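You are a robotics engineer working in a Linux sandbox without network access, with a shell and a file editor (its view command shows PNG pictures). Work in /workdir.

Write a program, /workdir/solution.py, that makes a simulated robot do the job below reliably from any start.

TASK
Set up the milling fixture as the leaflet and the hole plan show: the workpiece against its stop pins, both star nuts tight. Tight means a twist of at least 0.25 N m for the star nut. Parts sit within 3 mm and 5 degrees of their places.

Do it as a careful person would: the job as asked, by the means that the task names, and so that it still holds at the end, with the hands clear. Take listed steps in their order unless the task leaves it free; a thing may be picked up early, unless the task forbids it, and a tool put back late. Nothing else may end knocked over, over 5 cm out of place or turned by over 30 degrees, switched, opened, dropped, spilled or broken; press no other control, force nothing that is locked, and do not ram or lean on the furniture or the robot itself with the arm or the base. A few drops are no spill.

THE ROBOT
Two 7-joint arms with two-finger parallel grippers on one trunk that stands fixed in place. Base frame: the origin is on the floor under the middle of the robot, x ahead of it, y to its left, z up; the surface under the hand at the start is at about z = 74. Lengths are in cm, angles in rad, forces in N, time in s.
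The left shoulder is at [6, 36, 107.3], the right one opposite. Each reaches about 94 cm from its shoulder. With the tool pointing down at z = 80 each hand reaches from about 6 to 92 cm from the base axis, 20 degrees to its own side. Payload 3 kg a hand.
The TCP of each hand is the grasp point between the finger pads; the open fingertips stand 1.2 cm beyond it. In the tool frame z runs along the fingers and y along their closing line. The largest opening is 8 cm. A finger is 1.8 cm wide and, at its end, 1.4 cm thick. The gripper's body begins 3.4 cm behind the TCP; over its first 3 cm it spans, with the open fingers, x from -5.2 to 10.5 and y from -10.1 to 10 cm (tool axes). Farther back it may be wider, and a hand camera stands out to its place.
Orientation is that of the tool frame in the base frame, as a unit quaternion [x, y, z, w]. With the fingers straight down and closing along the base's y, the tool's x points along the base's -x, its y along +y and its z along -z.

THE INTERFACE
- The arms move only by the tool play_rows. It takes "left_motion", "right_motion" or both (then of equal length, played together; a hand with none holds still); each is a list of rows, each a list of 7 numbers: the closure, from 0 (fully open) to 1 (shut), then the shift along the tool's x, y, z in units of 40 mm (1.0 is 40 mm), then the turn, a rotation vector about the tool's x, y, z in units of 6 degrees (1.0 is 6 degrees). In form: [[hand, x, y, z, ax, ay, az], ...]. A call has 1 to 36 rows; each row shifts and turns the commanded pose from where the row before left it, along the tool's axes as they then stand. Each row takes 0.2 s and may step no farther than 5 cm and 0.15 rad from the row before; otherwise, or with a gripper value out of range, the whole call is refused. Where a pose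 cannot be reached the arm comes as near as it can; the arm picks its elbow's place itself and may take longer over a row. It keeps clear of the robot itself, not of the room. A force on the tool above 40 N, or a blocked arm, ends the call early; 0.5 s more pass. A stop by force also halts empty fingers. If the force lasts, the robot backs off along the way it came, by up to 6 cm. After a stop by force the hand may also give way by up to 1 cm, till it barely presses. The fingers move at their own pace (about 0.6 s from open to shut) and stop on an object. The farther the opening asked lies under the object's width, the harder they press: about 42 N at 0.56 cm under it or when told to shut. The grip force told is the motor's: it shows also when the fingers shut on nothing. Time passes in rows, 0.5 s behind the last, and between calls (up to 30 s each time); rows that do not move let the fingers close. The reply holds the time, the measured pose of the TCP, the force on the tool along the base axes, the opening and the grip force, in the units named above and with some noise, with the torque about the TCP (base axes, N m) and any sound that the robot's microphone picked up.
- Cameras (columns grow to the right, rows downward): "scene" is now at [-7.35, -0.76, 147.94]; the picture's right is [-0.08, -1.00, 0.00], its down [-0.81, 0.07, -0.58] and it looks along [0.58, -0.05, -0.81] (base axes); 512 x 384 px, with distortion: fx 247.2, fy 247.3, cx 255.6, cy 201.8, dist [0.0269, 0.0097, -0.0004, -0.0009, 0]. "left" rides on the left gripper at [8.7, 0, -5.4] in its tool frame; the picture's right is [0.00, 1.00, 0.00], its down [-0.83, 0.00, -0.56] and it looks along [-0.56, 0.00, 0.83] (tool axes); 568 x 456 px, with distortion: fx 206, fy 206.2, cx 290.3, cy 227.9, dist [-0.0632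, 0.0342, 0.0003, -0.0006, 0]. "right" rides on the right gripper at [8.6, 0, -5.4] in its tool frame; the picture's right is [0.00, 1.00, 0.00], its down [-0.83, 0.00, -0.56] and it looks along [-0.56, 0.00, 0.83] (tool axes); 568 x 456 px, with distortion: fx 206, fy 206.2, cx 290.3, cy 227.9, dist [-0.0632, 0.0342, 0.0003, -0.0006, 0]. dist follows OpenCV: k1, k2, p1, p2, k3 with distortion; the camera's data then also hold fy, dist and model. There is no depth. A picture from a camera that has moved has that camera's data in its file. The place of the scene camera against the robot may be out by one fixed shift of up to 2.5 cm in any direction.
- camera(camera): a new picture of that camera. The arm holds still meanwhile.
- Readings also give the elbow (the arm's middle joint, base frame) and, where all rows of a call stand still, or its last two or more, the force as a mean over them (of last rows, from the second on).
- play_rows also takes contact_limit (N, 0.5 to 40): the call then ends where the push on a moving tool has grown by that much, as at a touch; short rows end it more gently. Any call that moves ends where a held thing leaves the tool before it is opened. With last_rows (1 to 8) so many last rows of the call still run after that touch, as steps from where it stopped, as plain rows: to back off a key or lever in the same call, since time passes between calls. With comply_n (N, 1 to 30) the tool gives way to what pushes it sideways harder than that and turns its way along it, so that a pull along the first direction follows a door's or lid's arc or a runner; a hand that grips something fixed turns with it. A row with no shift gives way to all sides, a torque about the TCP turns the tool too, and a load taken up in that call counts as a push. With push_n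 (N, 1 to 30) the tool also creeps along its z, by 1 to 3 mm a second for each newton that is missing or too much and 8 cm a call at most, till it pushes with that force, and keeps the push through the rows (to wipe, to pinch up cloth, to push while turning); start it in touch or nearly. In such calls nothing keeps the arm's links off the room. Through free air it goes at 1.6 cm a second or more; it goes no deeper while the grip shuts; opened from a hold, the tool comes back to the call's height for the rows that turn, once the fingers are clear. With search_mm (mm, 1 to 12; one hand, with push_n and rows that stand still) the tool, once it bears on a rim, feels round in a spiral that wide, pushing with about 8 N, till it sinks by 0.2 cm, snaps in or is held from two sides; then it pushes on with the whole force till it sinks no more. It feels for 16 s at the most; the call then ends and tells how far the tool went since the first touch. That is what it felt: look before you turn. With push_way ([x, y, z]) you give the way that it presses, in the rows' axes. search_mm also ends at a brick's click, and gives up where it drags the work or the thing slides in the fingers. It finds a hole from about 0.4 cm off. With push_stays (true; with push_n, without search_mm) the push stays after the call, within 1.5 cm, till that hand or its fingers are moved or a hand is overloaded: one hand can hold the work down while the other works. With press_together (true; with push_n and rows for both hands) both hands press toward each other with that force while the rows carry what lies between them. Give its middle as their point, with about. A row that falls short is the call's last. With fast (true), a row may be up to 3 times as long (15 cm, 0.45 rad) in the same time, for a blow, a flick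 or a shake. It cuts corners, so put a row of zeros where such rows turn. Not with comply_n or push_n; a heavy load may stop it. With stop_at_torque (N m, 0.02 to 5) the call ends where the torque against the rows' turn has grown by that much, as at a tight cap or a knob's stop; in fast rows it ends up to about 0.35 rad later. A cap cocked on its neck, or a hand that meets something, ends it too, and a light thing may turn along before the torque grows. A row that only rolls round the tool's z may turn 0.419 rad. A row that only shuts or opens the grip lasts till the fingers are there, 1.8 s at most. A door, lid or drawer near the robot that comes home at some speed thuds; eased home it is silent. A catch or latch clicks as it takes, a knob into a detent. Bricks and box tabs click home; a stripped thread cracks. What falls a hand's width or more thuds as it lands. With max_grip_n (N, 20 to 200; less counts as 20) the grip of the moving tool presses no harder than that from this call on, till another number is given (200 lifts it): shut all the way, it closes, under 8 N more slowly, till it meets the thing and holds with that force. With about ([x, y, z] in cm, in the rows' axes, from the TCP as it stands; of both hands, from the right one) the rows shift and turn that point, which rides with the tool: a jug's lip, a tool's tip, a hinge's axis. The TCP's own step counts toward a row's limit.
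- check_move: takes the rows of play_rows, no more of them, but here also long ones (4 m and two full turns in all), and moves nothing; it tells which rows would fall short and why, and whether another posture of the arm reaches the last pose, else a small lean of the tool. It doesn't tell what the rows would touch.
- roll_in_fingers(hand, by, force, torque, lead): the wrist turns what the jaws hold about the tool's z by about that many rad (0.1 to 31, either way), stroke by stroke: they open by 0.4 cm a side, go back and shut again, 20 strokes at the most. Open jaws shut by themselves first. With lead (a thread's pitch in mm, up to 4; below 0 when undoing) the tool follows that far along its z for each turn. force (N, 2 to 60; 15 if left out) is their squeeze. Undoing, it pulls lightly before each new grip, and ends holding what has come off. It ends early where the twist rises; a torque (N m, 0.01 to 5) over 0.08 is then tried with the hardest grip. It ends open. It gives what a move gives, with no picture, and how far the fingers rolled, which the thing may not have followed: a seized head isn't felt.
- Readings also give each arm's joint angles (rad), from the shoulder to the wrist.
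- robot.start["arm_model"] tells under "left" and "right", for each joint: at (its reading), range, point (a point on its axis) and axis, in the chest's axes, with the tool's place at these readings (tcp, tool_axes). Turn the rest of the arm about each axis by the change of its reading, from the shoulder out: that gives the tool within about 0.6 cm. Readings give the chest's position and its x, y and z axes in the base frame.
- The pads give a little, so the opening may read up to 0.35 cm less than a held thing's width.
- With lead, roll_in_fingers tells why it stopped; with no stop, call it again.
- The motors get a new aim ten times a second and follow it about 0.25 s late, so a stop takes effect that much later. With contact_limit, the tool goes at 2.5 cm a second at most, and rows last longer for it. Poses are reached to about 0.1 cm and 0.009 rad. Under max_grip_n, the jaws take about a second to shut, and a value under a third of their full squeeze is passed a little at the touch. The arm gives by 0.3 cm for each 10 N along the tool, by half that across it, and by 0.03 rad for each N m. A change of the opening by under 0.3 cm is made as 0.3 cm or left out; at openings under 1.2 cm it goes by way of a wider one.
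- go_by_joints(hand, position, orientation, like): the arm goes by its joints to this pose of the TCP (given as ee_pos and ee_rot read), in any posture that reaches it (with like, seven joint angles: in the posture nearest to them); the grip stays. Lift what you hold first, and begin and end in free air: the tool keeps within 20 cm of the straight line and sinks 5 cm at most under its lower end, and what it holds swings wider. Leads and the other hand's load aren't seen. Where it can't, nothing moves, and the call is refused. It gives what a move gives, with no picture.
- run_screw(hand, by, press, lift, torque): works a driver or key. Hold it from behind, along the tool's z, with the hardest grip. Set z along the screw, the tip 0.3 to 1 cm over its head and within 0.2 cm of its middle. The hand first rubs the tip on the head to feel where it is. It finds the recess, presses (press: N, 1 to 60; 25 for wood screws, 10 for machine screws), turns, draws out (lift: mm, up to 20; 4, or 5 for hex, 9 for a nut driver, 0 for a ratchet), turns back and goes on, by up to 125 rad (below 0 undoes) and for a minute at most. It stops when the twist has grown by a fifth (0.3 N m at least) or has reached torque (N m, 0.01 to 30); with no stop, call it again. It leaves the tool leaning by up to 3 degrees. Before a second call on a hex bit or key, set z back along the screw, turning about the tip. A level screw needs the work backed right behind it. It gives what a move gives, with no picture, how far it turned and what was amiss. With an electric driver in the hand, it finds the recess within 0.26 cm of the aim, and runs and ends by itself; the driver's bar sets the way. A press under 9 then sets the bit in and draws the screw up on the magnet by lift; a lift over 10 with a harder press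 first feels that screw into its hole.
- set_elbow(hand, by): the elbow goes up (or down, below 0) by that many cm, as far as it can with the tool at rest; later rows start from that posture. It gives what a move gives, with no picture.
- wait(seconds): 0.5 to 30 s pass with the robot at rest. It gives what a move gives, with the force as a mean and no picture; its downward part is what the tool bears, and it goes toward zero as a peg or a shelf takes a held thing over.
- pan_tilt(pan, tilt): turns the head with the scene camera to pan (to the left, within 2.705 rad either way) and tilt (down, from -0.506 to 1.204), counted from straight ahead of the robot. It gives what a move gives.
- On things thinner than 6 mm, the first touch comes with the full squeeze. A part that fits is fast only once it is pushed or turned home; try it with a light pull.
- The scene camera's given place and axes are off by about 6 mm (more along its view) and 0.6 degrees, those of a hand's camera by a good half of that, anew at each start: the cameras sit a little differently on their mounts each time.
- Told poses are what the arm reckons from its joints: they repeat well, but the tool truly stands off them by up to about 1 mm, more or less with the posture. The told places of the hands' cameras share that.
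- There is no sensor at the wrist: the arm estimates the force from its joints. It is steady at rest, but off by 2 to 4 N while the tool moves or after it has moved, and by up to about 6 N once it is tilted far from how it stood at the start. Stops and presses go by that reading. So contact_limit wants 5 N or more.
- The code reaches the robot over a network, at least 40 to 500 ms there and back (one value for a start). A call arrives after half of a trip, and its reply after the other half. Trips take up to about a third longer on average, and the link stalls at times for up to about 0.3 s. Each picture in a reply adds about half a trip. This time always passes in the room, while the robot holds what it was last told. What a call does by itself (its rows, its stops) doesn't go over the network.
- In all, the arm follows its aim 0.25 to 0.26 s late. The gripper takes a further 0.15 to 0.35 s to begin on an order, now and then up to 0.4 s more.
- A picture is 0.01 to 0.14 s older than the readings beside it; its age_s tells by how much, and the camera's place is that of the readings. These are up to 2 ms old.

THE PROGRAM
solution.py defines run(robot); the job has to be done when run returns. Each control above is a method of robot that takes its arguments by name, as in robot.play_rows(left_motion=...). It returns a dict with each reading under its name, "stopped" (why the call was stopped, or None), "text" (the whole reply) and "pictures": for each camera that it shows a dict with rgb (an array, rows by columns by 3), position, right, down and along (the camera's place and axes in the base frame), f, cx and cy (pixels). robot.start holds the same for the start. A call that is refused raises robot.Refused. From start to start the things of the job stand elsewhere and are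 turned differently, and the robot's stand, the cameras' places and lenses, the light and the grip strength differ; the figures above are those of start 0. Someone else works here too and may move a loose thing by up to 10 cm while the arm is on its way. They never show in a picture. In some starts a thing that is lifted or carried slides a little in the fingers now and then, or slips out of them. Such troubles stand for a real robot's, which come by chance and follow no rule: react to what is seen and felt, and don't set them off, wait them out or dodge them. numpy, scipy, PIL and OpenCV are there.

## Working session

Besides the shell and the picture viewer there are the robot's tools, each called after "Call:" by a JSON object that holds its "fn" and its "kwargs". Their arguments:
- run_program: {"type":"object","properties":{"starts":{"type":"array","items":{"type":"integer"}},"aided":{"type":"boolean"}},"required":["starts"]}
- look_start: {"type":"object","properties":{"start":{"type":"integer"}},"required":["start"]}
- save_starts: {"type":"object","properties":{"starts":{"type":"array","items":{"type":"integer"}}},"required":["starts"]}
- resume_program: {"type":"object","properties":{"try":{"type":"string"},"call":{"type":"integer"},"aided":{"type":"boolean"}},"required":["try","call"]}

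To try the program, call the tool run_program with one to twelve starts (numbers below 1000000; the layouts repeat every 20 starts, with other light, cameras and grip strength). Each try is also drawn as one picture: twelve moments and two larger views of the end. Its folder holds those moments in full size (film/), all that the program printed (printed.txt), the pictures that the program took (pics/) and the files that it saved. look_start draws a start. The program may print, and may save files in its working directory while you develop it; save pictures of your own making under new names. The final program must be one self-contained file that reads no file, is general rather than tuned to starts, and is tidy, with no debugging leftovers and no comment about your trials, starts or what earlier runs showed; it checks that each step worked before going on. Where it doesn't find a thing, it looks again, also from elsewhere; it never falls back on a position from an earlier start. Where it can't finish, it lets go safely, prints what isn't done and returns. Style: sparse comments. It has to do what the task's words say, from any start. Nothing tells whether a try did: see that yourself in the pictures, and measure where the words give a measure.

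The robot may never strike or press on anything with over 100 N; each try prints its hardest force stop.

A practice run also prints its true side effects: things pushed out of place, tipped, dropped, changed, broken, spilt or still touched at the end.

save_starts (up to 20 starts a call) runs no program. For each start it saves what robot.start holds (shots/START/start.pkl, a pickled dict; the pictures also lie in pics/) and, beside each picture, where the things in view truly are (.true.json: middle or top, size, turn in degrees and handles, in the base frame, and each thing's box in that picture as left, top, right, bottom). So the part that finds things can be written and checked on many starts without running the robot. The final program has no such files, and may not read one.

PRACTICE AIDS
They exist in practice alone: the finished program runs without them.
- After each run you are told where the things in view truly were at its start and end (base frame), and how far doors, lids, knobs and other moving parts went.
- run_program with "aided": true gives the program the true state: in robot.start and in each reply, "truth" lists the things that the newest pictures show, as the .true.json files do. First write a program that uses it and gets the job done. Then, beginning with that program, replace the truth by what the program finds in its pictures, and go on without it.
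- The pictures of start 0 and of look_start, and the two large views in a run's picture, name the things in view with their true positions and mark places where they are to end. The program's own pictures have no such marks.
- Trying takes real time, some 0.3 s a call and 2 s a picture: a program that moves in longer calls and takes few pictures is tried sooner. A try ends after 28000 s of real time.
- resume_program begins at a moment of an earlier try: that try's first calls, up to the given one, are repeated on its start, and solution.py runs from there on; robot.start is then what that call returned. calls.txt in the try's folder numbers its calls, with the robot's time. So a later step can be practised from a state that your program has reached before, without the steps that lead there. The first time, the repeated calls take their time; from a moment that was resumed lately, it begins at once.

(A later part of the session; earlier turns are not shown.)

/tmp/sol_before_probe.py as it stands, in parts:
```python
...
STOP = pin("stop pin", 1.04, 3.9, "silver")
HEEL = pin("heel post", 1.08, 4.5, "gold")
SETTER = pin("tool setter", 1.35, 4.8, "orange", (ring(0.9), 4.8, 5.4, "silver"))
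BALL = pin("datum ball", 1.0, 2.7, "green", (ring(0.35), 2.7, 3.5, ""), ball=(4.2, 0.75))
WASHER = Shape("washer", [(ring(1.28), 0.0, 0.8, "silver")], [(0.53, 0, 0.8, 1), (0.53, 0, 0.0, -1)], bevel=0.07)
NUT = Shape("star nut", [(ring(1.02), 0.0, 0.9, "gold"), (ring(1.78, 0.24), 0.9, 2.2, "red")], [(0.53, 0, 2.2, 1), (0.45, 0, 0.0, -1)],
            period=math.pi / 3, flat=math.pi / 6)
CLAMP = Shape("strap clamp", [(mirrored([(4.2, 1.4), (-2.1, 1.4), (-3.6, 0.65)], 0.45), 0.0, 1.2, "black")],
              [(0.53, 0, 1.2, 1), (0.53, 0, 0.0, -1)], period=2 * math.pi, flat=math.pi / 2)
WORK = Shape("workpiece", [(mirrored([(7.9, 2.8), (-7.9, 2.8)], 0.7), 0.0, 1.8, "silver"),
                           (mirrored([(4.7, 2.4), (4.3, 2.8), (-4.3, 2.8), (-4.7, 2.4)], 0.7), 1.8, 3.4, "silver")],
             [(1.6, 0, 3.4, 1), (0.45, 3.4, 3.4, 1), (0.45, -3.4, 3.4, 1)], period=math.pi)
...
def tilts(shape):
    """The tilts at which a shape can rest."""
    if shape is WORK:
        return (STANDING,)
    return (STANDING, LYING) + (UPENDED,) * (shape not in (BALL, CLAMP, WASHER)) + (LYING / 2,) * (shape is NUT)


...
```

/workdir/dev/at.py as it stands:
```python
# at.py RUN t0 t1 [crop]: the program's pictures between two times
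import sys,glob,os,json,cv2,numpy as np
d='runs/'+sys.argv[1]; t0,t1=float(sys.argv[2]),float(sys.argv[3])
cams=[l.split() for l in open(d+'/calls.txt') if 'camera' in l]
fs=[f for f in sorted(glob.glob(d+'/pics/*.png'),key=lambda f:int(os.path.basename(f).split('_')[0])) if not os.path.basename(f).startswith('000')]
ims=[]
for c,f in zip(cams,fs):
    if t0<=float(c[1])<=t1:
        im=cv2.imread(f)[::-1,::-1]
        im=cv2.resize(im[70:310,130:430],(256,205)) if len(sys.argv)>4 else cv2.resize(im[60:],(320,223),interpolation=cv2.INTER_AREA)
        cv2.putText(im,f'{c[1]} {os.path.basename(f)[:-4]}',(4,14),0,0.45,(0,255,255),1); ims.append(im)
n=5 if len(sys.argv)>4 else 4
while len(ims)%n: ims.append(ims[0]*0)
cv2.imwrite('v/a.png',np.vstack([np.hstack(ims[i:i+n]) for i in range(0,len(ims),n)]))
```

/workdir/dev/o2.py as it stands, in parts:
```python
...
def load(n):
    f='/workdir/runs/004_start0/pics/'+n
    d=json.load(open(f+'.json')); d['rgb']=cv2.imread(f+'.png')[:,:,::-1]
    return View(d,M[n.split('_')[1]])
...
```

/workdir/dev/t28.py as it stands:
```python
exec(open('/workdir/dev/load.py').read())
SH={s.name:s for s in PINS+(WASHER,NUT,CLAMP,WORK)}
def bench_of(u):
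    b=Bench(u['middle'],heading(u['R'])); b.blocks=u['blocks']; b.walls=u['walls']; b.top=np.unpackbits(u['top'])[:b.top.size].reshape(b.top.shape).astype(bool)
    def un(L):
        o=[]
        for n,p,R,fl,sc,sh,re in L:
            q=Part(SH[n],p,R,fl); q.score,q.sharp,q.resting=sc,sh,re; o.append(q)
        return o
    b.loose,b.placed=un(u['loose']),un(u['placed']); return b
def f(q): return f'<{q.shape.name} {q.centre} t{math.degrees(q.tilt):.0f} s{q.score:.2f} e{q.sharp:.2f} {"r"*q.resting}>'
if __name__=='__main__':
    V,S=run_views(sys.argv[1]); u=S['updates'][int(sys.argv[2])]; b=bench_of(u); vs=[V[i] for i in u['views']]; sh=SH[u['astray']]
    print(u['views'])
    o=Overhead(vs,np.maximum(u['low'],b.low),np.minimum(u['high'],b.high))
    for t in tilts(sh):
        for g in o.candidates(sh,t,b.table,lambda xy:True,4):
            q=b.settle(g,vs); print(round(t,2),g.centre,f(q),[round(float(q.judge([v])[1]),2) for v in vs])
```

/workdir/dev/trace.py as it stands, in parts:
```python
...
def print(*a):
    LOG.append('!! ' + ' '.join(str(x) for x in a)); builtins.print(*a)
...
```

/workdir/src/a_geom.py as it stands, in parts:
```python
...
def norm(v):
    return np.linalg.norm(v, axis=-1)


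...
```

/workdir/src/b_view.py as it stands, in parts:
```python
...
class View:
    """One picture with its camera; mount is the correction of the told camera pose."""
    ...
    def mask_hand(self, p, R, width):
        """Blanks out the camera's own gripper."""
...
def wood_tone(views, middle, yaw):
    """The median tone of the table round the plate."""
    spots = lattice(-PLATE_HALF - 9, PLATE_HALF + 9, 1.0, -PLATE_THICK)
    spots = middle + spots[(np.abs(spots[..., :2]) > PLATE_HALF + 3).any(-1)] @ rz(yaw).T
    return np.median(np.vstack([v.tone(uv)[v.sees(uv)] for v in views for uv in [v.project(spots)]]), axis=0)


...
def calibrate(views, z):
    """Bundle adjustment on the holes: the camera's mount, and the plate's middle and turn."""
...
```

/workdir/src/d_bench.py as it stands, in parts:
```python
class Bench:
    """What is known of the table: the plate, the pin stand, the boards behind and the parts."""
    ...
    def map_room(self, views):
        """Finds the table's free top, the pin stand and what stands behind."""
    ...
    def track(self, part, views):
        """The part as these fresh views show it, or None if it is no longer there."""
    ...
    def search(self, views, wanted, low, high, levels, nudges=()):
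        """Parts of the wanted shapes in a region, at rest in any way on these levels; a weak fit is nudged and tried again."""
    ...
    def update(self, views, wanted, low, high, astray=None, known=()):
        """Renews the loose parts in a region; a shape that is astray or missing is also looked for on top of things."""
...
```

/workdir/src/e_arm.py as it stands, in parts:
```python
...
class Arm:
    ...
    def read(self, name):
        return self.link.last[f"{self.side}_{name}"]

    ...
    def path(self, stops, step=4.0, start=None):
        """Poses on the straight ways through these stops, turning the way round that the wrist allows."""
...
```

View /workdir/v/a.png

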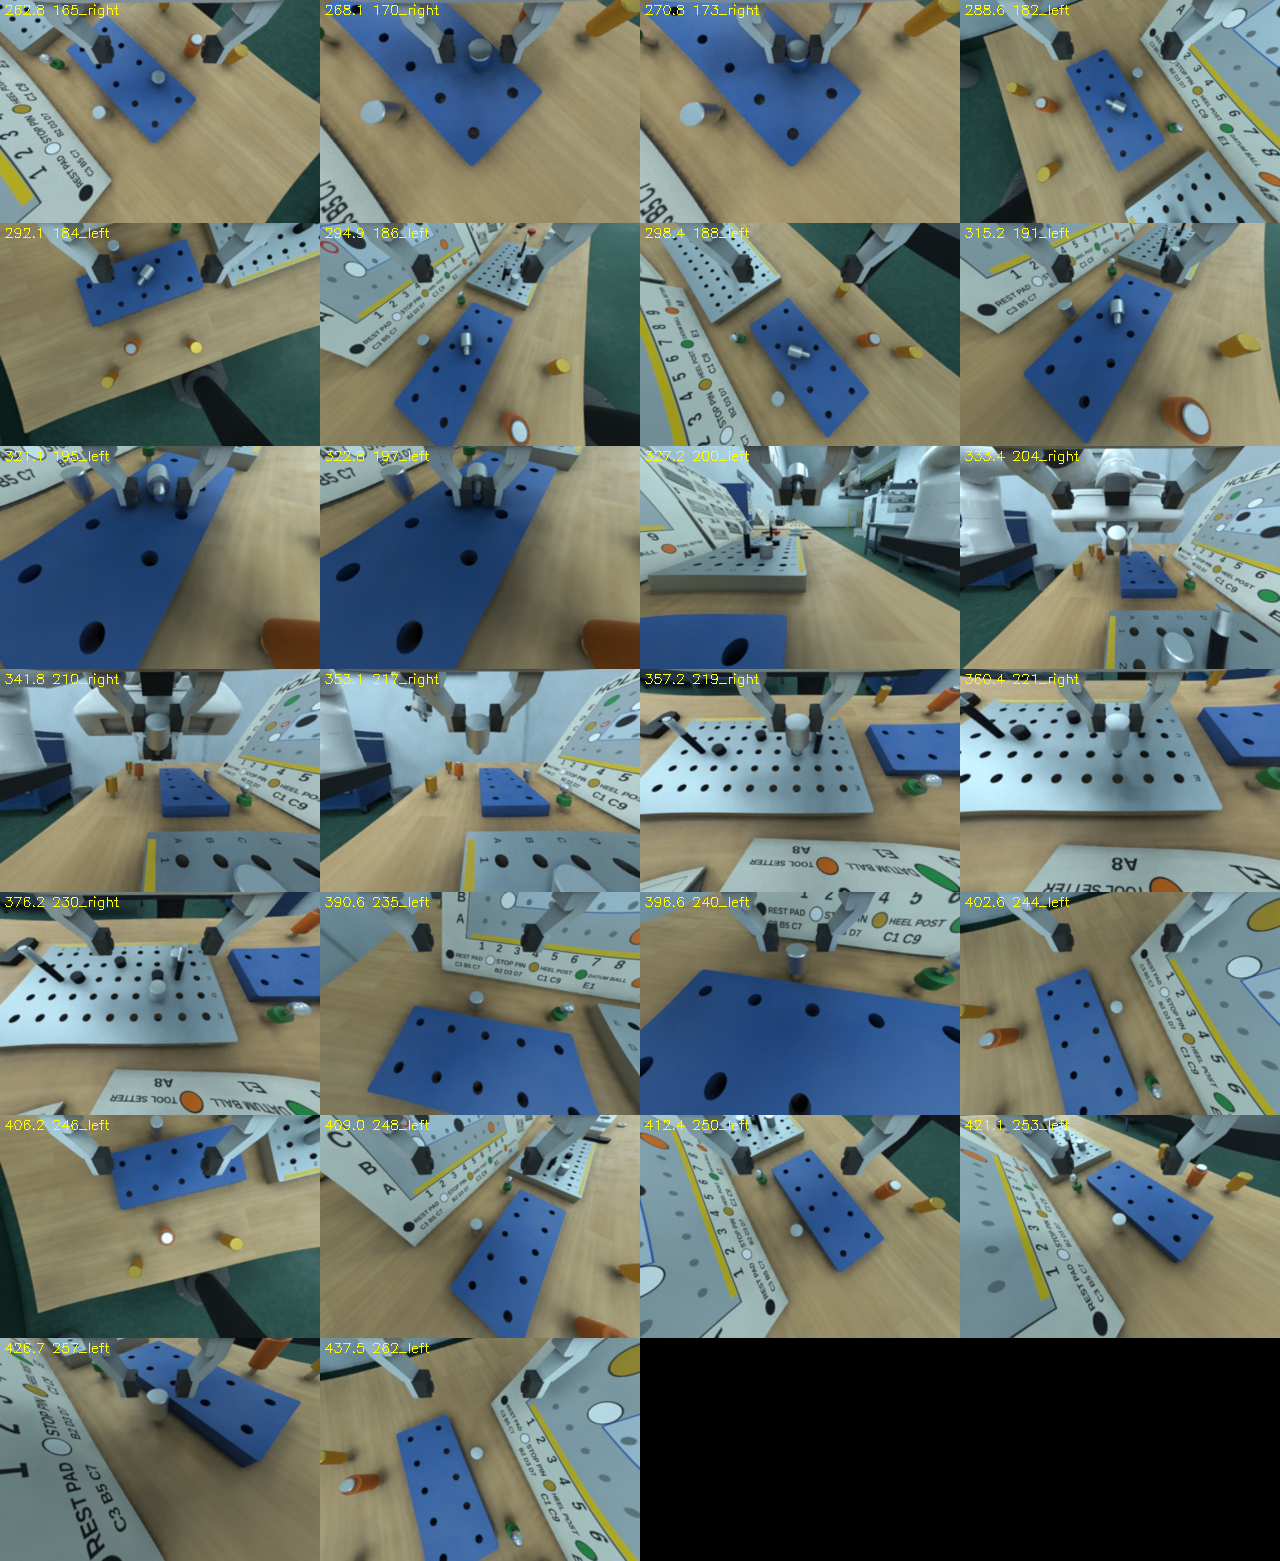

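```bash
cd /workdir && cat > dev/raw.py <<'E'
# rebuild views of an untraced run: calibrate as the program did
exec(open('/workdir/dev/t28.py').read().split("if __name__")[0])
def raw_views(run):
    d='/workdir/runs/'+run
    cams=[float(l.split()[1]) for l in open(d+'/calls.txt') if 'camera' in l]
    fs=[f for f in sorted(glob.glob(d+'/pics/*.json'),key=lambda f:int(os.path.basename(f).split('_')[0])) if not os.path.basename(f).startswith('000')]
    def mk(k,mount=np.zeros(6),bias=0,wood=0):
        j=json.load(open(fs[k])); j['rgb']=np.array(Image.open(fs[k][:-5]+'.png').convert('RGB')); j['position']=np.array(j['position'])+bias
        v=View(j,mount); v.wood=wood+np.zeros(3); v.n=k; v.t=cams[k]; v.side=side(k)
        C=np.array([[0,-0.83,-0.56],[1,0,0],[0,-0.56,0.83]]); C=Rotation.from_matrix(C).as_matrix()
        R=v.told_R@C.T; v.tool=(v.told_p-R@[8.65,0,-5.4],R); v.mask_hand(*v.tool,8.0)
        return v
    side=lambda k:'left' if 'left' in fs[k] else 'right'
    first=next(k for k in range(len(fs)) if side(k)=='left'); cal={}
    for s,ks in (('right',range(first-9,first)),('left',range(first,first+9))):
        vs=[mk(k) for k in ks]; m,c,y=calibrate(vs,76.2); cal[s]=[m,c,y,wood_tone(vs,c,y),list(ks)]
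    mid=(cal['left'][1]+cal['right'][1])/2
    get=lambda k:mk(k,cal[side(k)][0],mid-cal[side(k)][1],cal[side(k)][3])
    b=Bench(mid,cal['left'][2]); V0=[get(k) for s in cal for k in cal[s][4]]; b.map_room(V0)
    return b,V0,(lambda t0,t1:[get(k) for k,t in enumerate(cams) if t0<=t<=t1])
E
cat > /tmp/x.py <<'E'
exec(open('/workdir/dev/raw.py').read())
b,V0,at=raw_views('031_start234'); P=np.array([76.0,19.1,75.9])
for name,vs in [('first',V0)]+[(t,at(t,t+11)) for t in (288,402,437,473,503,539,575,613,644)]:
    F=b.search(vs,{STOP:2},P[:2]-8,P[:2]+8,lambda s:[(b.table,t) for t in tilts(s)]+[(b.table+0.6,0.0)]+[(b.middle[2]+z,t) for z in (-1,-0.1) for t in tilts(s)])
    print(name,[f(q) for q in sorted(F,key=lambda q:-q.score*q.sharp) if norm(q.centre-P)<3][:3])
E
python3 /tmp/x.py; python3 dev/at.py 031_start234 390 675 c
```

```text
first ['<stop pin [76.13 19.13 76.72] t0 s0.61 e0.62 r>', '<stop pin [76.14 19.12 76.72] t0 s0.54 e0.55 r>']
288 ['<stop pin [76.13 19.12 76.71] t0 s0.57 e0.58 r>', '<stop pin [76.13 19.12 76.71] t0 s0.57 e0.57 r>']
402 ['<stop pin [76.14 19.09 76.71] t0 s0.61 e0.62 r>', '<stop pin [76.14 19.09 76.71] t0 s0.59 e0.60 r>']
437 ['<stop pin [76.14 19.11 76.71] t0 s0.59 e0.60 r>', '<stop pin [76.14 19.11 76.71] t0 s0.59 e0.60 r>']
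473 ['<stop pin [76.14 19.1  76.71] t0 s0.62 e0.63 r>', '<stop pin [76.14 19.1  76.71] t0 s0.57 e0.58 r>']
503 ['<stop pin [76.13 19.09 76.71] t0 s0.62 e0.63 r>', '<stop pin [76.14 19.1  76.71] t0 s0.62 e0.63 r>']
539 ['<stop pin [76.14 19.1  76.72] t0 s0.62 e0.63 r>', '<stop pin [76.14 19.11 76.72] t0 s0.60 e0.61 r>']
575 ['<stop pin [76.13 19.1  76.71] t0 s0.60 e0.61 r>', '<stop pin [76.13 19.1  76.71] t0 s0.60 e0.61 r>', '<stop pin [76.03 19.24 75.92] t174 s0.35 e0.38 >']
613 ['<stop pin [76.13 19.11 76.72] t0 s0.60 e0.60 r>', '<stop pin [76.13 19.11 76.71] t0 s0.60 e0.60 r>']
644 ['<stop pin [76.12 19.09 76.71] t0 s0.65 e0.66 r>', '<stop pin [76.13 19.1  76.71] t0 s0.62 e0.63 r>']
```

View /workdir/v/a.png

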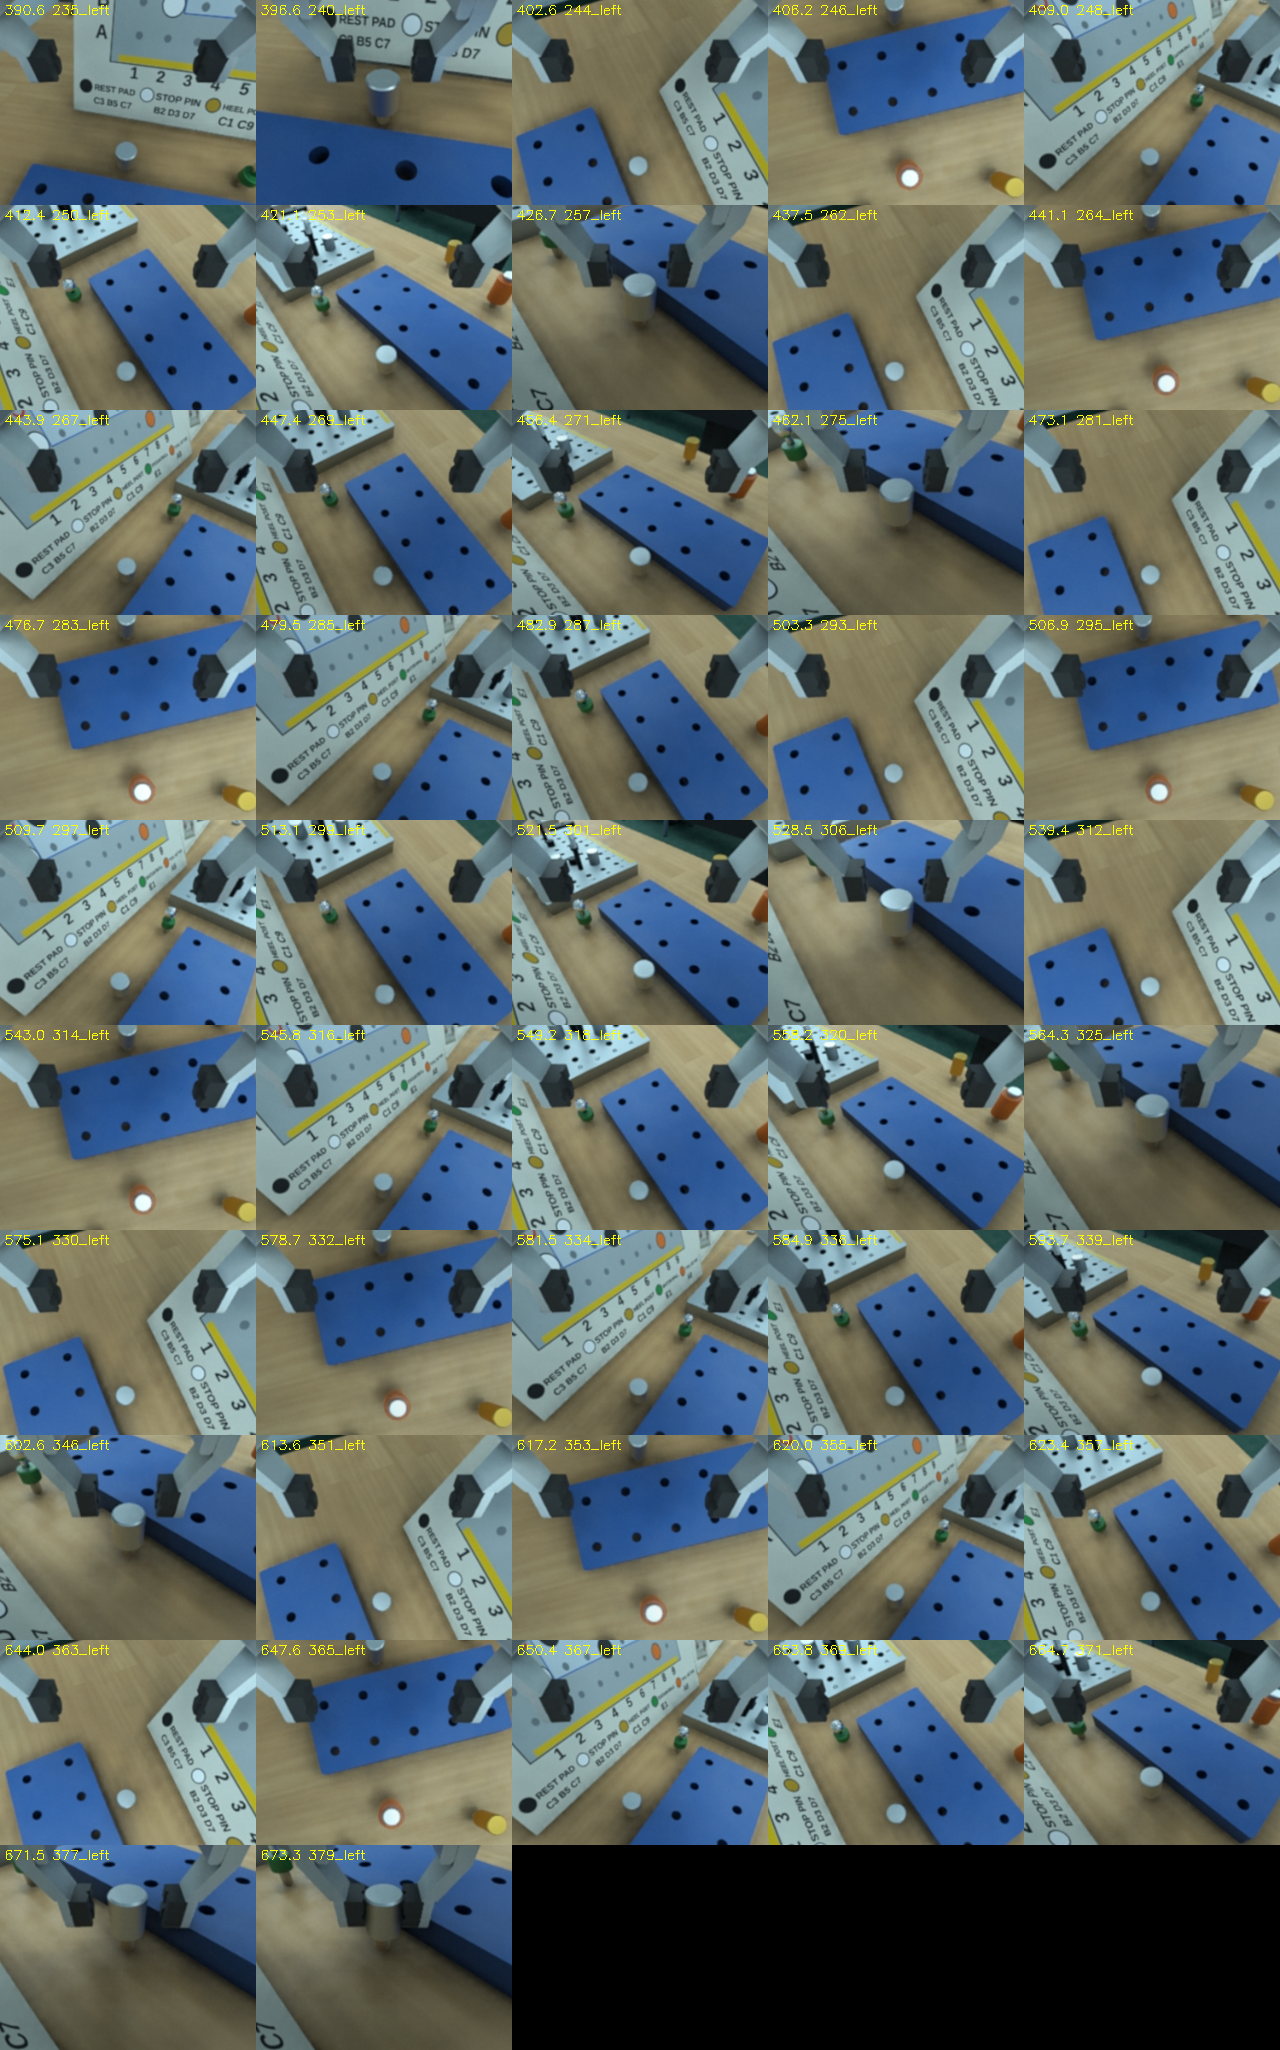

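```bash
cd /workdir && cat > /tmp/x.py <<'E'
exec(open('/workdir/dev/raw.py').read())
b,V0,at=raw_views('031_start234'); P=np.array([76.0,19.1,75.9])
print(b.blocks)
for t in (390.6,396.6,421.1,426.7,456.4,462.1,521.5,528.5,664.7,671.5):
    v=at(t-.1,t+.1)[0]; print(t,v.tool[0],v.tool[1][:,2],v.tool[1][:,1])
vs=at(402,413)
W={STOP:1,WORK:1,HEEL:2,CLAMP:2,WASHER:2,NUT:2,SETTER:1,BALL:1}
b.update(vs,W,P[:2]-17,P[:2]+17,STOP); print([f(q) for q in b.loose])
part=[q for q in b.loose if q.shape is STOP][0]
for ts in ((421.1,),(421.1,426.7),(390.6,),(390.6,396.6)):
    r=b.track(part,[at(t-.1,t+.1)[0] for t in ts]); print(ts,r and f(r))
E
python3 /tmp/x.py; awk '$2>383 && $2<440' runs/031_start234/calls.txt
```

```text
[(array([ 70.6 , -14.98,  76.22]), array([[ 0.,  1.,  0.],
       [-1.,  0.,  0.],
       [ 0.,  0.,  1.]]), array([15.,  9.])), (array([68.6 , 16.75, 76.02]), array([[ 0., -1.,  0.],
       [ 1.,  0.,  0.],
       [ 0.,  0.,  1.]]), array([11.75,  5.  ]))]
390.6 [76.15 19.05 87.44] [ 0.03  0.01 -1.  ] [-0.19  0.98  0.  ]
396.6 [76.1  19.07 79.29] [ 0.03  0.02 -1.  ] [-0.19  0.98  0.01]
421.1 [76.17 19.14 87.33] [ 0.   -0.05 -1.  ] [ 0.75 -0.66  0.03]
426.7 [76.11 19.09 79.32] [ 0.02  0.01 -1.  ] [ 0.75 -0.66  0.01]
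456.4 [76.17 19.09 87.26] [ 0.01 -0.01 -1.  ] [ 0.66 -0.75  0.01]
462.1 [76.07 19.01 79.28] [ 0.05 -0.   -1.  ] [ 0.66 -0.75  0.04]
521.5 [76.13 19.16 87.22] [ 0.02 -0.06 -1.  ] [ 0.78 -0.62  0.06]
528.5 [76.17 19.13 79.33] [ 0.02 -0.03 -1.  ] [ 0.78 -0.62  0.04]
664.7 [76.15 19.08 85.51] [-0.  0. -1.] [ 0.71 -0.71 -0.  ]
671.5 [76.1  19.09 77.43] [-0.   -0.01 -1.  ] [ 0.71 -0.71  0.  ]
['<datum ball [76.52  6.38 76.11] t0 s0.59 e0.74 r>', '<stop pin [76.11 19.12 76.55] t178 s0.64 e0.65 >']
(421.1,) <stop pin [76.15 19.12 76.6 ] t178 s0.65 e0.65 >
(421.1, 426.7) <stop pin [76.14 19.1  76.64] t179 s0.61 e0.61 >
(390.6,) <stop pin [76.16 19.1  76.55] t179 s0.63 e0.64 >
(390.6, 396.6) <stop pin [76.15 19.12 76.63] t179 s0.57 e0.57 >
200 383.2 s play_rows
201 385.7 s go_by_joints
202 390.3 s play_rows
203 390.6 s camera
204 392.4 s play_rows
205 394.4 s play_rows
206 396.3 s play_rows
207 396.6 s camera
208 398.1 s play_rows
209 399.8 s play_rows
210 402.3 s play_rows
211 402.6 s camera
212 405.9 s play_rows
213 406.2 s camera
214 408.7 s play_rows
215 409.0 s camera
216 412.1 s play_rows
217 412.4 s camera
218 420.8 s play_rows
219 421.1 s camera
220 422.7 s play_rows
221 424.5 s play_rows
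222 426.4 s play_rows
223 426.7 s camera
224 428.2 s play_rows
225 429.6 s play_rows
226 431.1 s play_rows
227 437.3 s play_rows
228 437.5 s camera
```

```bash
cd /workdir && python3 - <<'E'
L=[l.split() for l in open('/workdir/runs/031_start219/calls.txt')]
print(' '.join(l[1] for l in L if 'camera' in l[3] and 150<float(l[1])<800))
E
python3 dev/at.py 031_start219 290 560 c
```

```text
152.4 157.3 158.6 163.3 166.8 189.4 193.8 198.4 199.7 211.9 220.7 229.3 232.1 259.9 265.4 266.6 272.9 276.0 278.3 291.6 301.2 306.1 307.3 312.8 316.2 325.3 329.2 334.1 340.2 343.3 345.6 348.5 359.6 365.2 367.0 373.7 384.4 389.4 390.6 396.5 401.7 407.2 419.5 423.1 425.4 432.6 445.0 449.7 451.4 456.4 474.7 479.8 493.2 502.2 504.5 521.5 533.5 539.1 547.3 556.5 566.5 569.4 580.9 586.2 594.4 597.5 599.8 619.2 657.9 661.0 663.3 679.9 693.2 698.5 699.8 703.2 708.3 713.8 726.8 730.3 733.5 747.9 757.4 763.0 764.8 771.6 775.1 792.2 797.1
```

View /workdir/v/a.png

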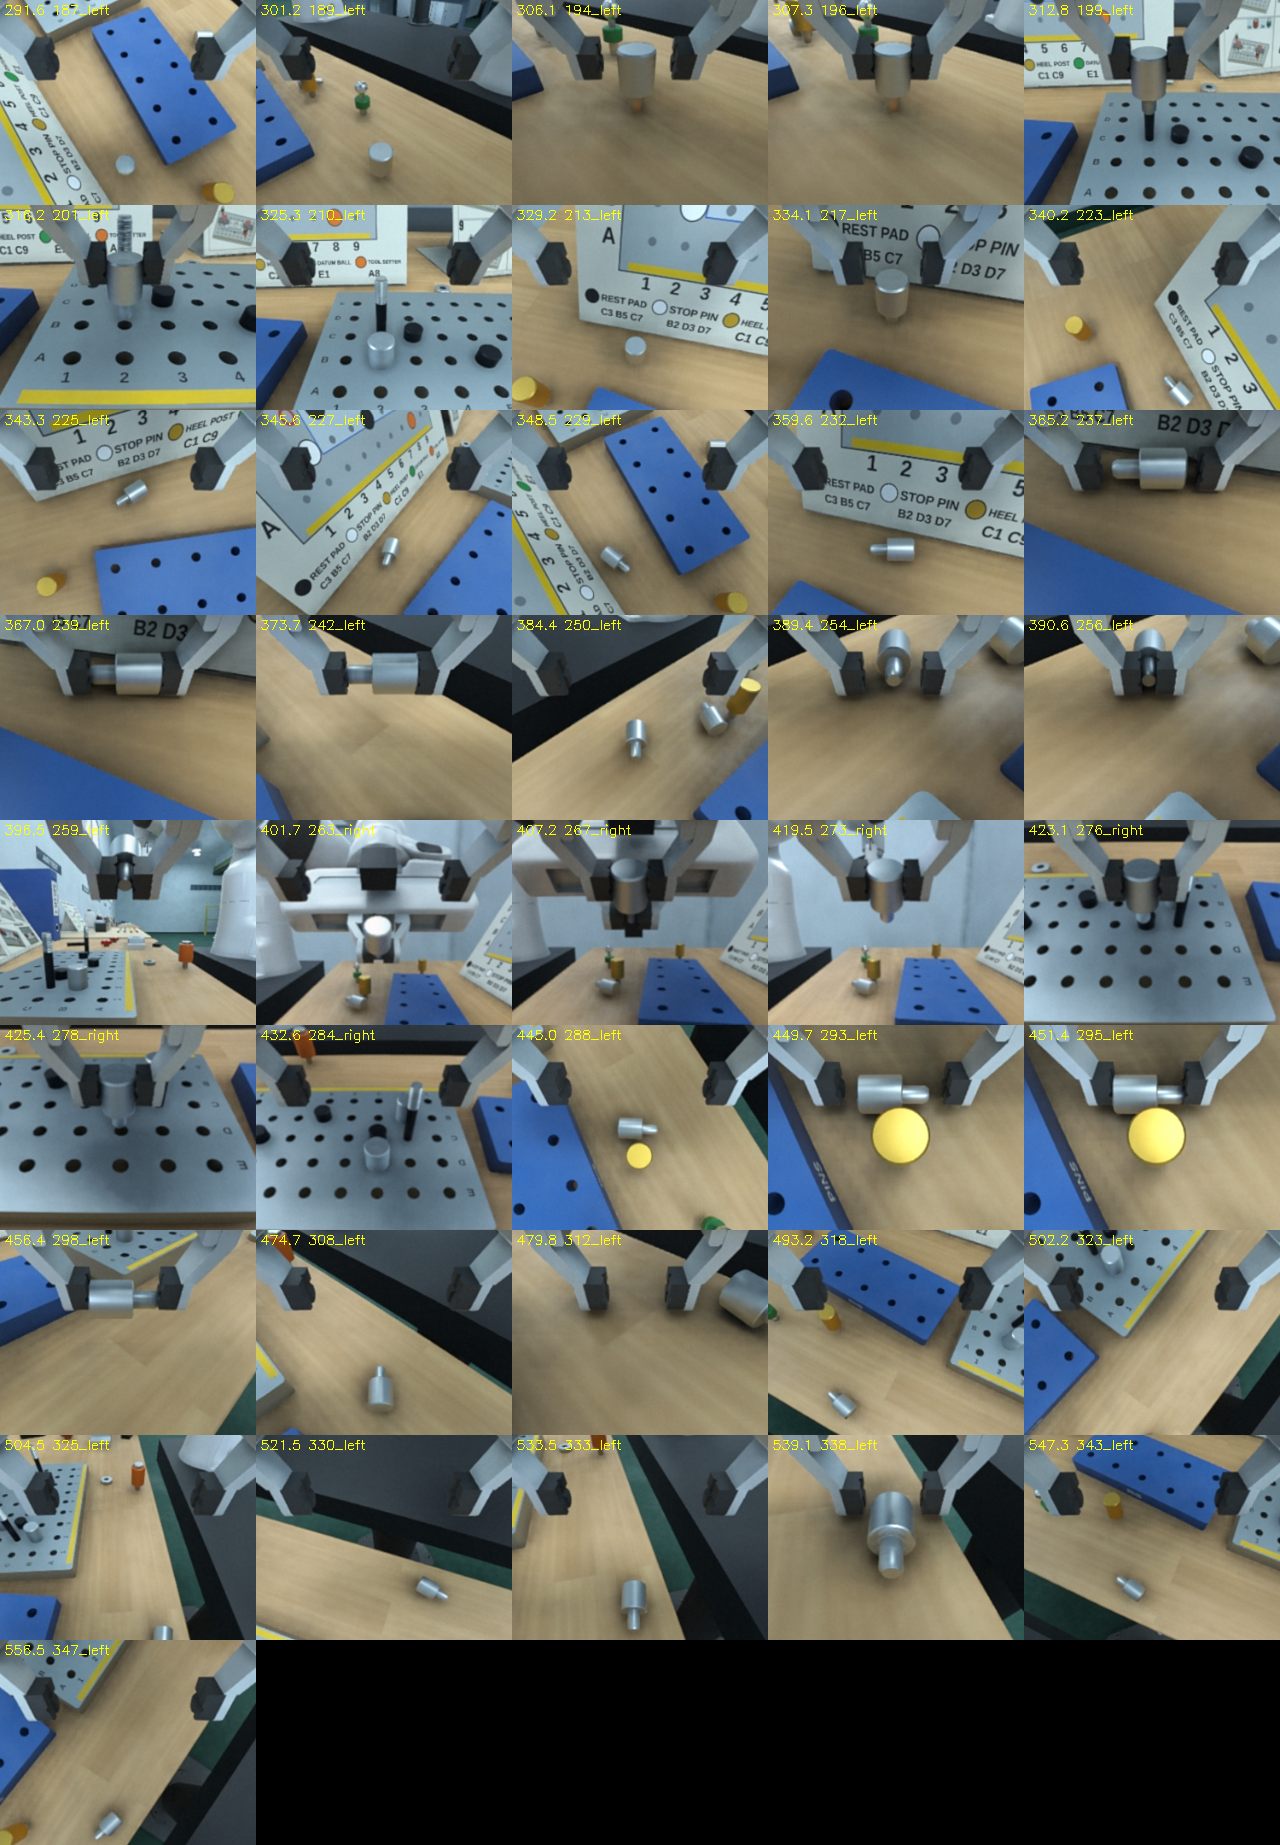

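```bash
cd /workdir && cmp solution.py dev/final_v1.py && echo same && wc -l src/*.py && ls && cat build.sh
```

```text
same
  103 src/a_geom.py
  174 src/b_view.py
  230 src/c_parts.py
   76 src/c_search.py
  210 src/d_bench.py
  237 src/e_arm.py
  127 src/f_plan.py
  488 src/g_job.py
 1645 total
__pycache__
build.sh
dev
lf
lg
lv
pics
runs
shots
solution.py
src
start0
v
why
#!/bin/sh
# usage: build.sh [extra dev files]
cd /workdir; cat src/*.py "$@" > solution.py; python3 -m py_compile solution.py && wc -l solution.py
```

```bash
cd /workdir && cat src/d_bench.py
```

```text
class Bench:
    """What is known of the table: the plate, the pin stand, the boards behind and the parts."""

    def __init__(self, middle, yaw):
        self.middle, self.R = middle, rz(yaw)
        self.table = middle[2] - PLATE_THICK
        self.low, self.high = np.array([middle[0] - 30, -80.0]), np.array([middle[0] + 32, 68.0])
        self.blocks = [(middle, self.R, PLATE_HALF)]
        self.top, self.walls = np.zeros(lattice(self.low, self.high, CELL).shape[:2], bool), np.zeros((0, 3))
        self.loose, self.placed, self.plate_checked = [], [], False

    def hole(self, name, height=0.0):
        return self.middle + self.R @ GRID["ABCDE".index(name[0]) * 9 + int(name[1]) - 1] + UP * height

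    def over(self, P, block, margin=0.0):
        top, R, half = block
        return (np.abs((P[..., :2] - top[:2]) @ R[:2, :2]) < half + margin).all(-1)

    def support(self, P, inset=0.2):
        return np.max([np.where(self.over(P, block, -inset), block[0][2], self.table) for block in self.blocks], 0)

    def cells(self, P):
        return tuple(np.clip((P[..., :2] - self.low) / CELL, 0, np.array(self.top.shape) - 1).astype(int).T)

    def obstacles(self, but=None):
        """Points on everything that stands above the table."""
        clouds = [top + lattice(-half, half + 0.01, 0.5).reshape(-1, 3) @ R.T for top, R, half in self.blocks]
        clouds += [self.hole(name, z) + lifted(ring(0.4)[::2], 0.0) for name in STUDS for z in np.arange(0, STUD_TOP + 0.1, 1)]
        return np.vstack(clouds + [part.cloud for part in self.loose + self.placed if part is not but])

    def skyline(self):
        """A function that gives the height of what stands within 2 cm of each of some points."""
        points, heights = self.obstacles(), np.full(self.top.shape, self.table + 2.6, np.float32)
        np.maximum.at(heights, self.cells(points), points[:, 2])
        heights = cv2.dilate(heights, cv2.getStructuringElement(cv2.MORPH_ELLIPSE, (17, 17)))
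        return lambda P: heights[self.cells(P)]

    def drift(self, view):
        """Where this picture shows the plate, against where it is taken to be."""
        k, uv = hole_centres(view, self.middle, self.R, 0.3)
        holes, shift = self.middle + GRID[k] @ self.R.T, np.zeros(3)
        if len(k) > 3:
            shift = least_squares(lambda d: np.r_[(view.project(holes + d) - uv).ravel(), d * [2, 2, 6]], shift, loss="cauchy", f_scale=0.7).x
        if (len(k) < 3 or norm(shift) > 0.22) and not self.plate_checked:
            raise Trouble("the plate's holes are not seen in their places")
        return shift

    def follow_plate(self, views):
        """Takes the plate, and what is set up on it, to where these pictures show it."""
        def holes(x):
            return [hole_centres(view, np.r_[x[:2], z], rz(x[2]), 0.3) for view in views]

        def count(x):
            return sum(len(k) for k, _ in holes(x))

        def misfit(x, found):
            return np.concatenate([(view.project(np.r_[x[:2], z] + GRID[k] @ rz(x[2]).T) - uv).ravel() for view, (k, uv) in zip(views, found)])

        z, old = self.middle[2], np.r_[self.middle[:2], heading(self.R)]
        grids = filter(None, (find_grid(view, z, 18) for view in views))
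        x = max([old] + [np.r_[middle[:2], old[2] + wrap(yaw - old[2], math.pi)] for middle, yaw in grids], key=count)
        for _ in range(2 * (count(x) > 12)):
            x = least_squares(misfit, x, args=(holes(x),), loss="cauchy", f_scale=0.7).x
        if norm((x - old) * [1, 1, 12]) > 0.13:
            middle, R = np.r_[x[:2], z], rz(x[2])
            self.placed = [part.within(self.middle, self.R).out_of(middle, R) for part in self.placed]
            self.middle, self.R, self.blocks[0] = middle, R, (middle, R, PLATE_HALF)
        self.plate_checked = True

    def map_room(self, views):
        """Finds the table's free top, the pin stand and what stands behind."""
        overhead, spots = Overhead(views, self.low, self.high), lattice(self.low, self.high, CELL, self.table)
        (wood, weights), white = overhead.layer(self.table, "wood"), overhead.layer(self.table, "silver")[0][..., 0]
        blue = overhead.layer(self.table + STAND_THICK, "blue")[0][..., 0] > 0.5
        self.blocks = self.blocks[:1]
        for patch in patches(blue & (spots[..., 0] < self.middle[0] + 12)):
            middle, size, angle = cv2.minAreaRect(spots[patch][:, :2].astype(np.float32))
            if 4 < min(size) < 14 and 10 < max(size) < 30:
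                self.blocks.append((np.array([*middle, self.table + STAND_THICK]), rz(math.radians(angle)), np.array(size) / 2))
                break
        other = ~patches((wood[..., 0] > 0.35) | np.any([self.over(spots, block, 1.5) for block in self.blocks], 0))[0]
        outside = ndimage.maximum_filter(ndimage.minimum_filter(other, 33), 33)
        self.top |= ~ndimage.binary_dilation(outside, iterations=8, mask=other)
        back, walls = spots[:, 0, 0] > self.middle[0] + 5, [np.zeros((0, 3))]
        for j in range(0, spots.shape[1], 3):
            behind = np.flatnonzero(back & ~self.top[:, j] & (weights[:, j] > 0))
            if len(behind) and self.top[behind[0] - 1, j]:
                leaning = white[behind[0]:behind[0] + 12, j].mean() > 0.4
                walls.append(spots[behind[0], j] + np.outer(np.arange(27 if leaning else 33), [0.55 * leaning, 0, 1]))
        self.walls = np.vstack(walls)

    def settle(self, part, views):
        """Fits a part freely, then as resting on its support if the pictures agree."""
        views = part.shown_in(views)
        if not views:
            return part.moved()
        free = part.moved().fit(views, FREE)
        axis, square = free.R[:, 2], round(free.tilt / LYING) * LYING
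        level = swing(axis, UP * math.cos(square) + unit(axis * [1, 1, 0]) * math.sin(square))
        rest = free.moved(turn=rot(level * (norm(level) < 0.2)))
        base = self.support(rest.centre)
        drops = np.array([base, base - SHANK] if base > self.table and part.shape in PINS else [base]) - rest.cloud[:, 2].min()
        drop = drops[np.abs(drops).argmin()]
        if -0.5 < drop < 1.0:
            rest = rest.moved(UP * drop)
            rest.floor, rest.resting = base, True
            if rest.fit(views, FLAT, reach=0.25).score > 0.87 * free.score:
                return rest
        return free

    def possible(self, part):
        """A part does not float, and nothing reaches into its support but a pin's shank in a hole."""
        depth = (self.support(part.cloud, 0.6) - part.cloud[:, 2]).max()
        if depth < -0.6:
            return cKDTree(self.obstacles()).query(part.cloud)[0].min() < 0.6
        off_hole = self.over(part.p, self.blocks[0]) and norm(self.middle + GRID @ self.R.T - [*part.p[:2], self.middle[2]]).min() > 0.3
        return depth < 0.35 or (part.shape in PINS and part.tilt < 0.3 and depth < SHANK + 0.35 and not off_hole and self.support(part.p) > self.table)

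    def hidden(self, part, eye):
        """The share of a part that other parts hide from eye."""
        rays = part.core + unit(eye - part.core) * np.arange(0.5, 9, 0.5)[:, None, None]
        hits = [other.shape.contains((rays - other.p) @ other.R).any(0) for other in self.loose + self.placed if other is not part]
        return np.any(hits, 0).mean()

    def track(self, part, views):
        """The part as these fresh views show it, or None if it is no longer there."""
        views = [view for view in views if self.hidden(part, view.p) < 0.25]
        if not views:
            return part
        again = part.moved().fit(views, FLAT) if part.resting else part.moved().fit(part.views[:3] + views, FREE)
        again.resting = part.resting
        if again.judge(views[-1:])[0] > SHARP + 0.12 * (part.shape is WORK) and norm(again.centre - part.centre) < 0.6:
            return again

    def search(self, views, wanted, low, high, levels, nudges=()):
        """Parts of the wanted shapes in a region, at rest in any way on these levels; a weak fit is nudged and tried again."""
        overhead, found = Overhead(views, np.maximum(low, self.low), np.minimum(high, self.high)), []
        for shape, count in wanted.items():
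            for level, tilt in levels(shape):
                def allowed(xy):
                    taken = any(norm(xy - part.centre[:2]) < 0.7 for part in self.placed if part.shape is shape)
                    return self.top[self.cells(xy)] and not taken and level > self.support(xy) - SHANK - 0.3

                for guess in overhead.candidates(shape, tilt, level, allowed, count + 2):
                    fits = [self.settle(guess, views)]
                    if FAIR < fits[0].score < SURE:
                        fits += [self.settle(fits[0].moved(by), views) for by in nudges]
                    found += [part for part in fits if part.score > FAIR and norm(part.centre - guess.centre) < 1.2 and self.possible(part)]
        return found

    def missing(self, shape, wanted):
        return sum(part.shape is shape and part.score > SURE for part in self.loose) < wanted[shape]

    def update(self, views, wanted, low, high, astray=None, known=()):
        """Renews the loose parts in a region; a shape that is astray or missing is also looked for on top of things."""
        def usual(shape):
            return [(self.table, tilt) for tilt in tilts(shape)] + [(self.table + 0.6, STANDING)] * (shape in PINS)

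        def raised(shape):
            return [(self.middle[2] + z, tilt) for z in (-1.0, -0.1, 1.2, 3.0, 4.4) for tilt in tilts(shape)]

        def merge():
            self.loose = []
            for part in sorted(found, key=lambda q: -q.score * q.sharp * q.shape.radius ** 0.4):
                if sum(q.shape is part.shape for q in self.loose) < wanted.get(part.shape, 0) and not any(map(part.overlaps, self.loose + self.placed)):
                    self.loose.append(part)

        found = [part for part in self.loose if len(part.shown_in(views)) < 2 or (part.p[:2] < low + 2).any() or (part.p[:2] > high - 2).any()]
        found += [*known, *self.search(views, wanted, low, high, usual)]
        merge()
        doubtful = {shape: count + 2 for shape, count in wanted.items() if shape is astray or self.missing(shape, wanted)}
        for top, _, half in self.blocks:
            near = np.maximum(low, top[:2] - norm(half)), np.minimum(high, top[:2] + norm(half))
            if (near[1] - near[0] > 4).all():
                found += self.search(views, doubtful, *near, raised)
        merge()
        if astray and self.missing(astray, wanted):
            in_the_way = self.placed + [part for part in self.loose if part.score > SURE]
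            found += self.search([view.without(in_the_way) for view in views], {astray: 5}, low, high, usual, lifted(ring(0.5)[::5], 0.0))
            merge()

    def free_spots(self, count):
        """Open places on the table, best those between the arms."""
        inland = ndimage.distance_transform_edt(self.top)[::8, ::8] * CELL
        spots = lattice(self.low, self.high, CELL, self.table)[::8, ::8][inland > 4]
        room = cKDTree(np.vstack([self.obstacles(), self.walls])[:, :2]).query(spots[:, :2])[0]
        merit = np.minimum(room, 6.5) - 0.06 * norm(spots[:, :2] - [42, 0])
        chosen = []
        for spot in spots[np.argsort(-merit)]:
            if len(chosen) < count and all(norm(spot - other) > 5 for other in chosen):
                chosen.append(spot)
        return chosen

    def way_out(self, part, passable):
        """Shifts that lead a part along its support into the open; passable tells where the hand can follow."""
        shifts = np.array(sorted(lattice((-21, -21), (22, 22), 1.5).reshape(-1, 3), key=norm))
        points, places = self.obstacles(part), part.centre + shifts
        points = points[points[:, 2] > part.cloud[:, 2].min() + 0.3]
        gaps = cKDTree(points[:, :2]).query((part.cloud + shifts[:, None])[..., :2])[0].min(1)
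        inland = ndimage.distance_transform_edt(self.top)[self.cells(places)] * CELL
        keep = [k for k in np.flatnonzero((gaps >= min(gaps[0], 0.4)) & (inland >= min(inland[0], 3))) if k == 0 or passable(shifts[k])]
        tree = cKDTree(shifts[keep])
        far, before = csgraph.dijkstra(tree.sparse_distance_matrix(tree, 2.2), indices=0, return_predecessors=True)
        worth = np.minimum(gaps[keep], 3.0) + 0.4 * np.minimum(inland[keep], 12.0) - 0.08 * far - 5 * (far < 2.5)
        k, way = worth.argmax(), []
        while k > 0:
            k, way = before[k], [shifts[keep[k]]] + way
        return way
```

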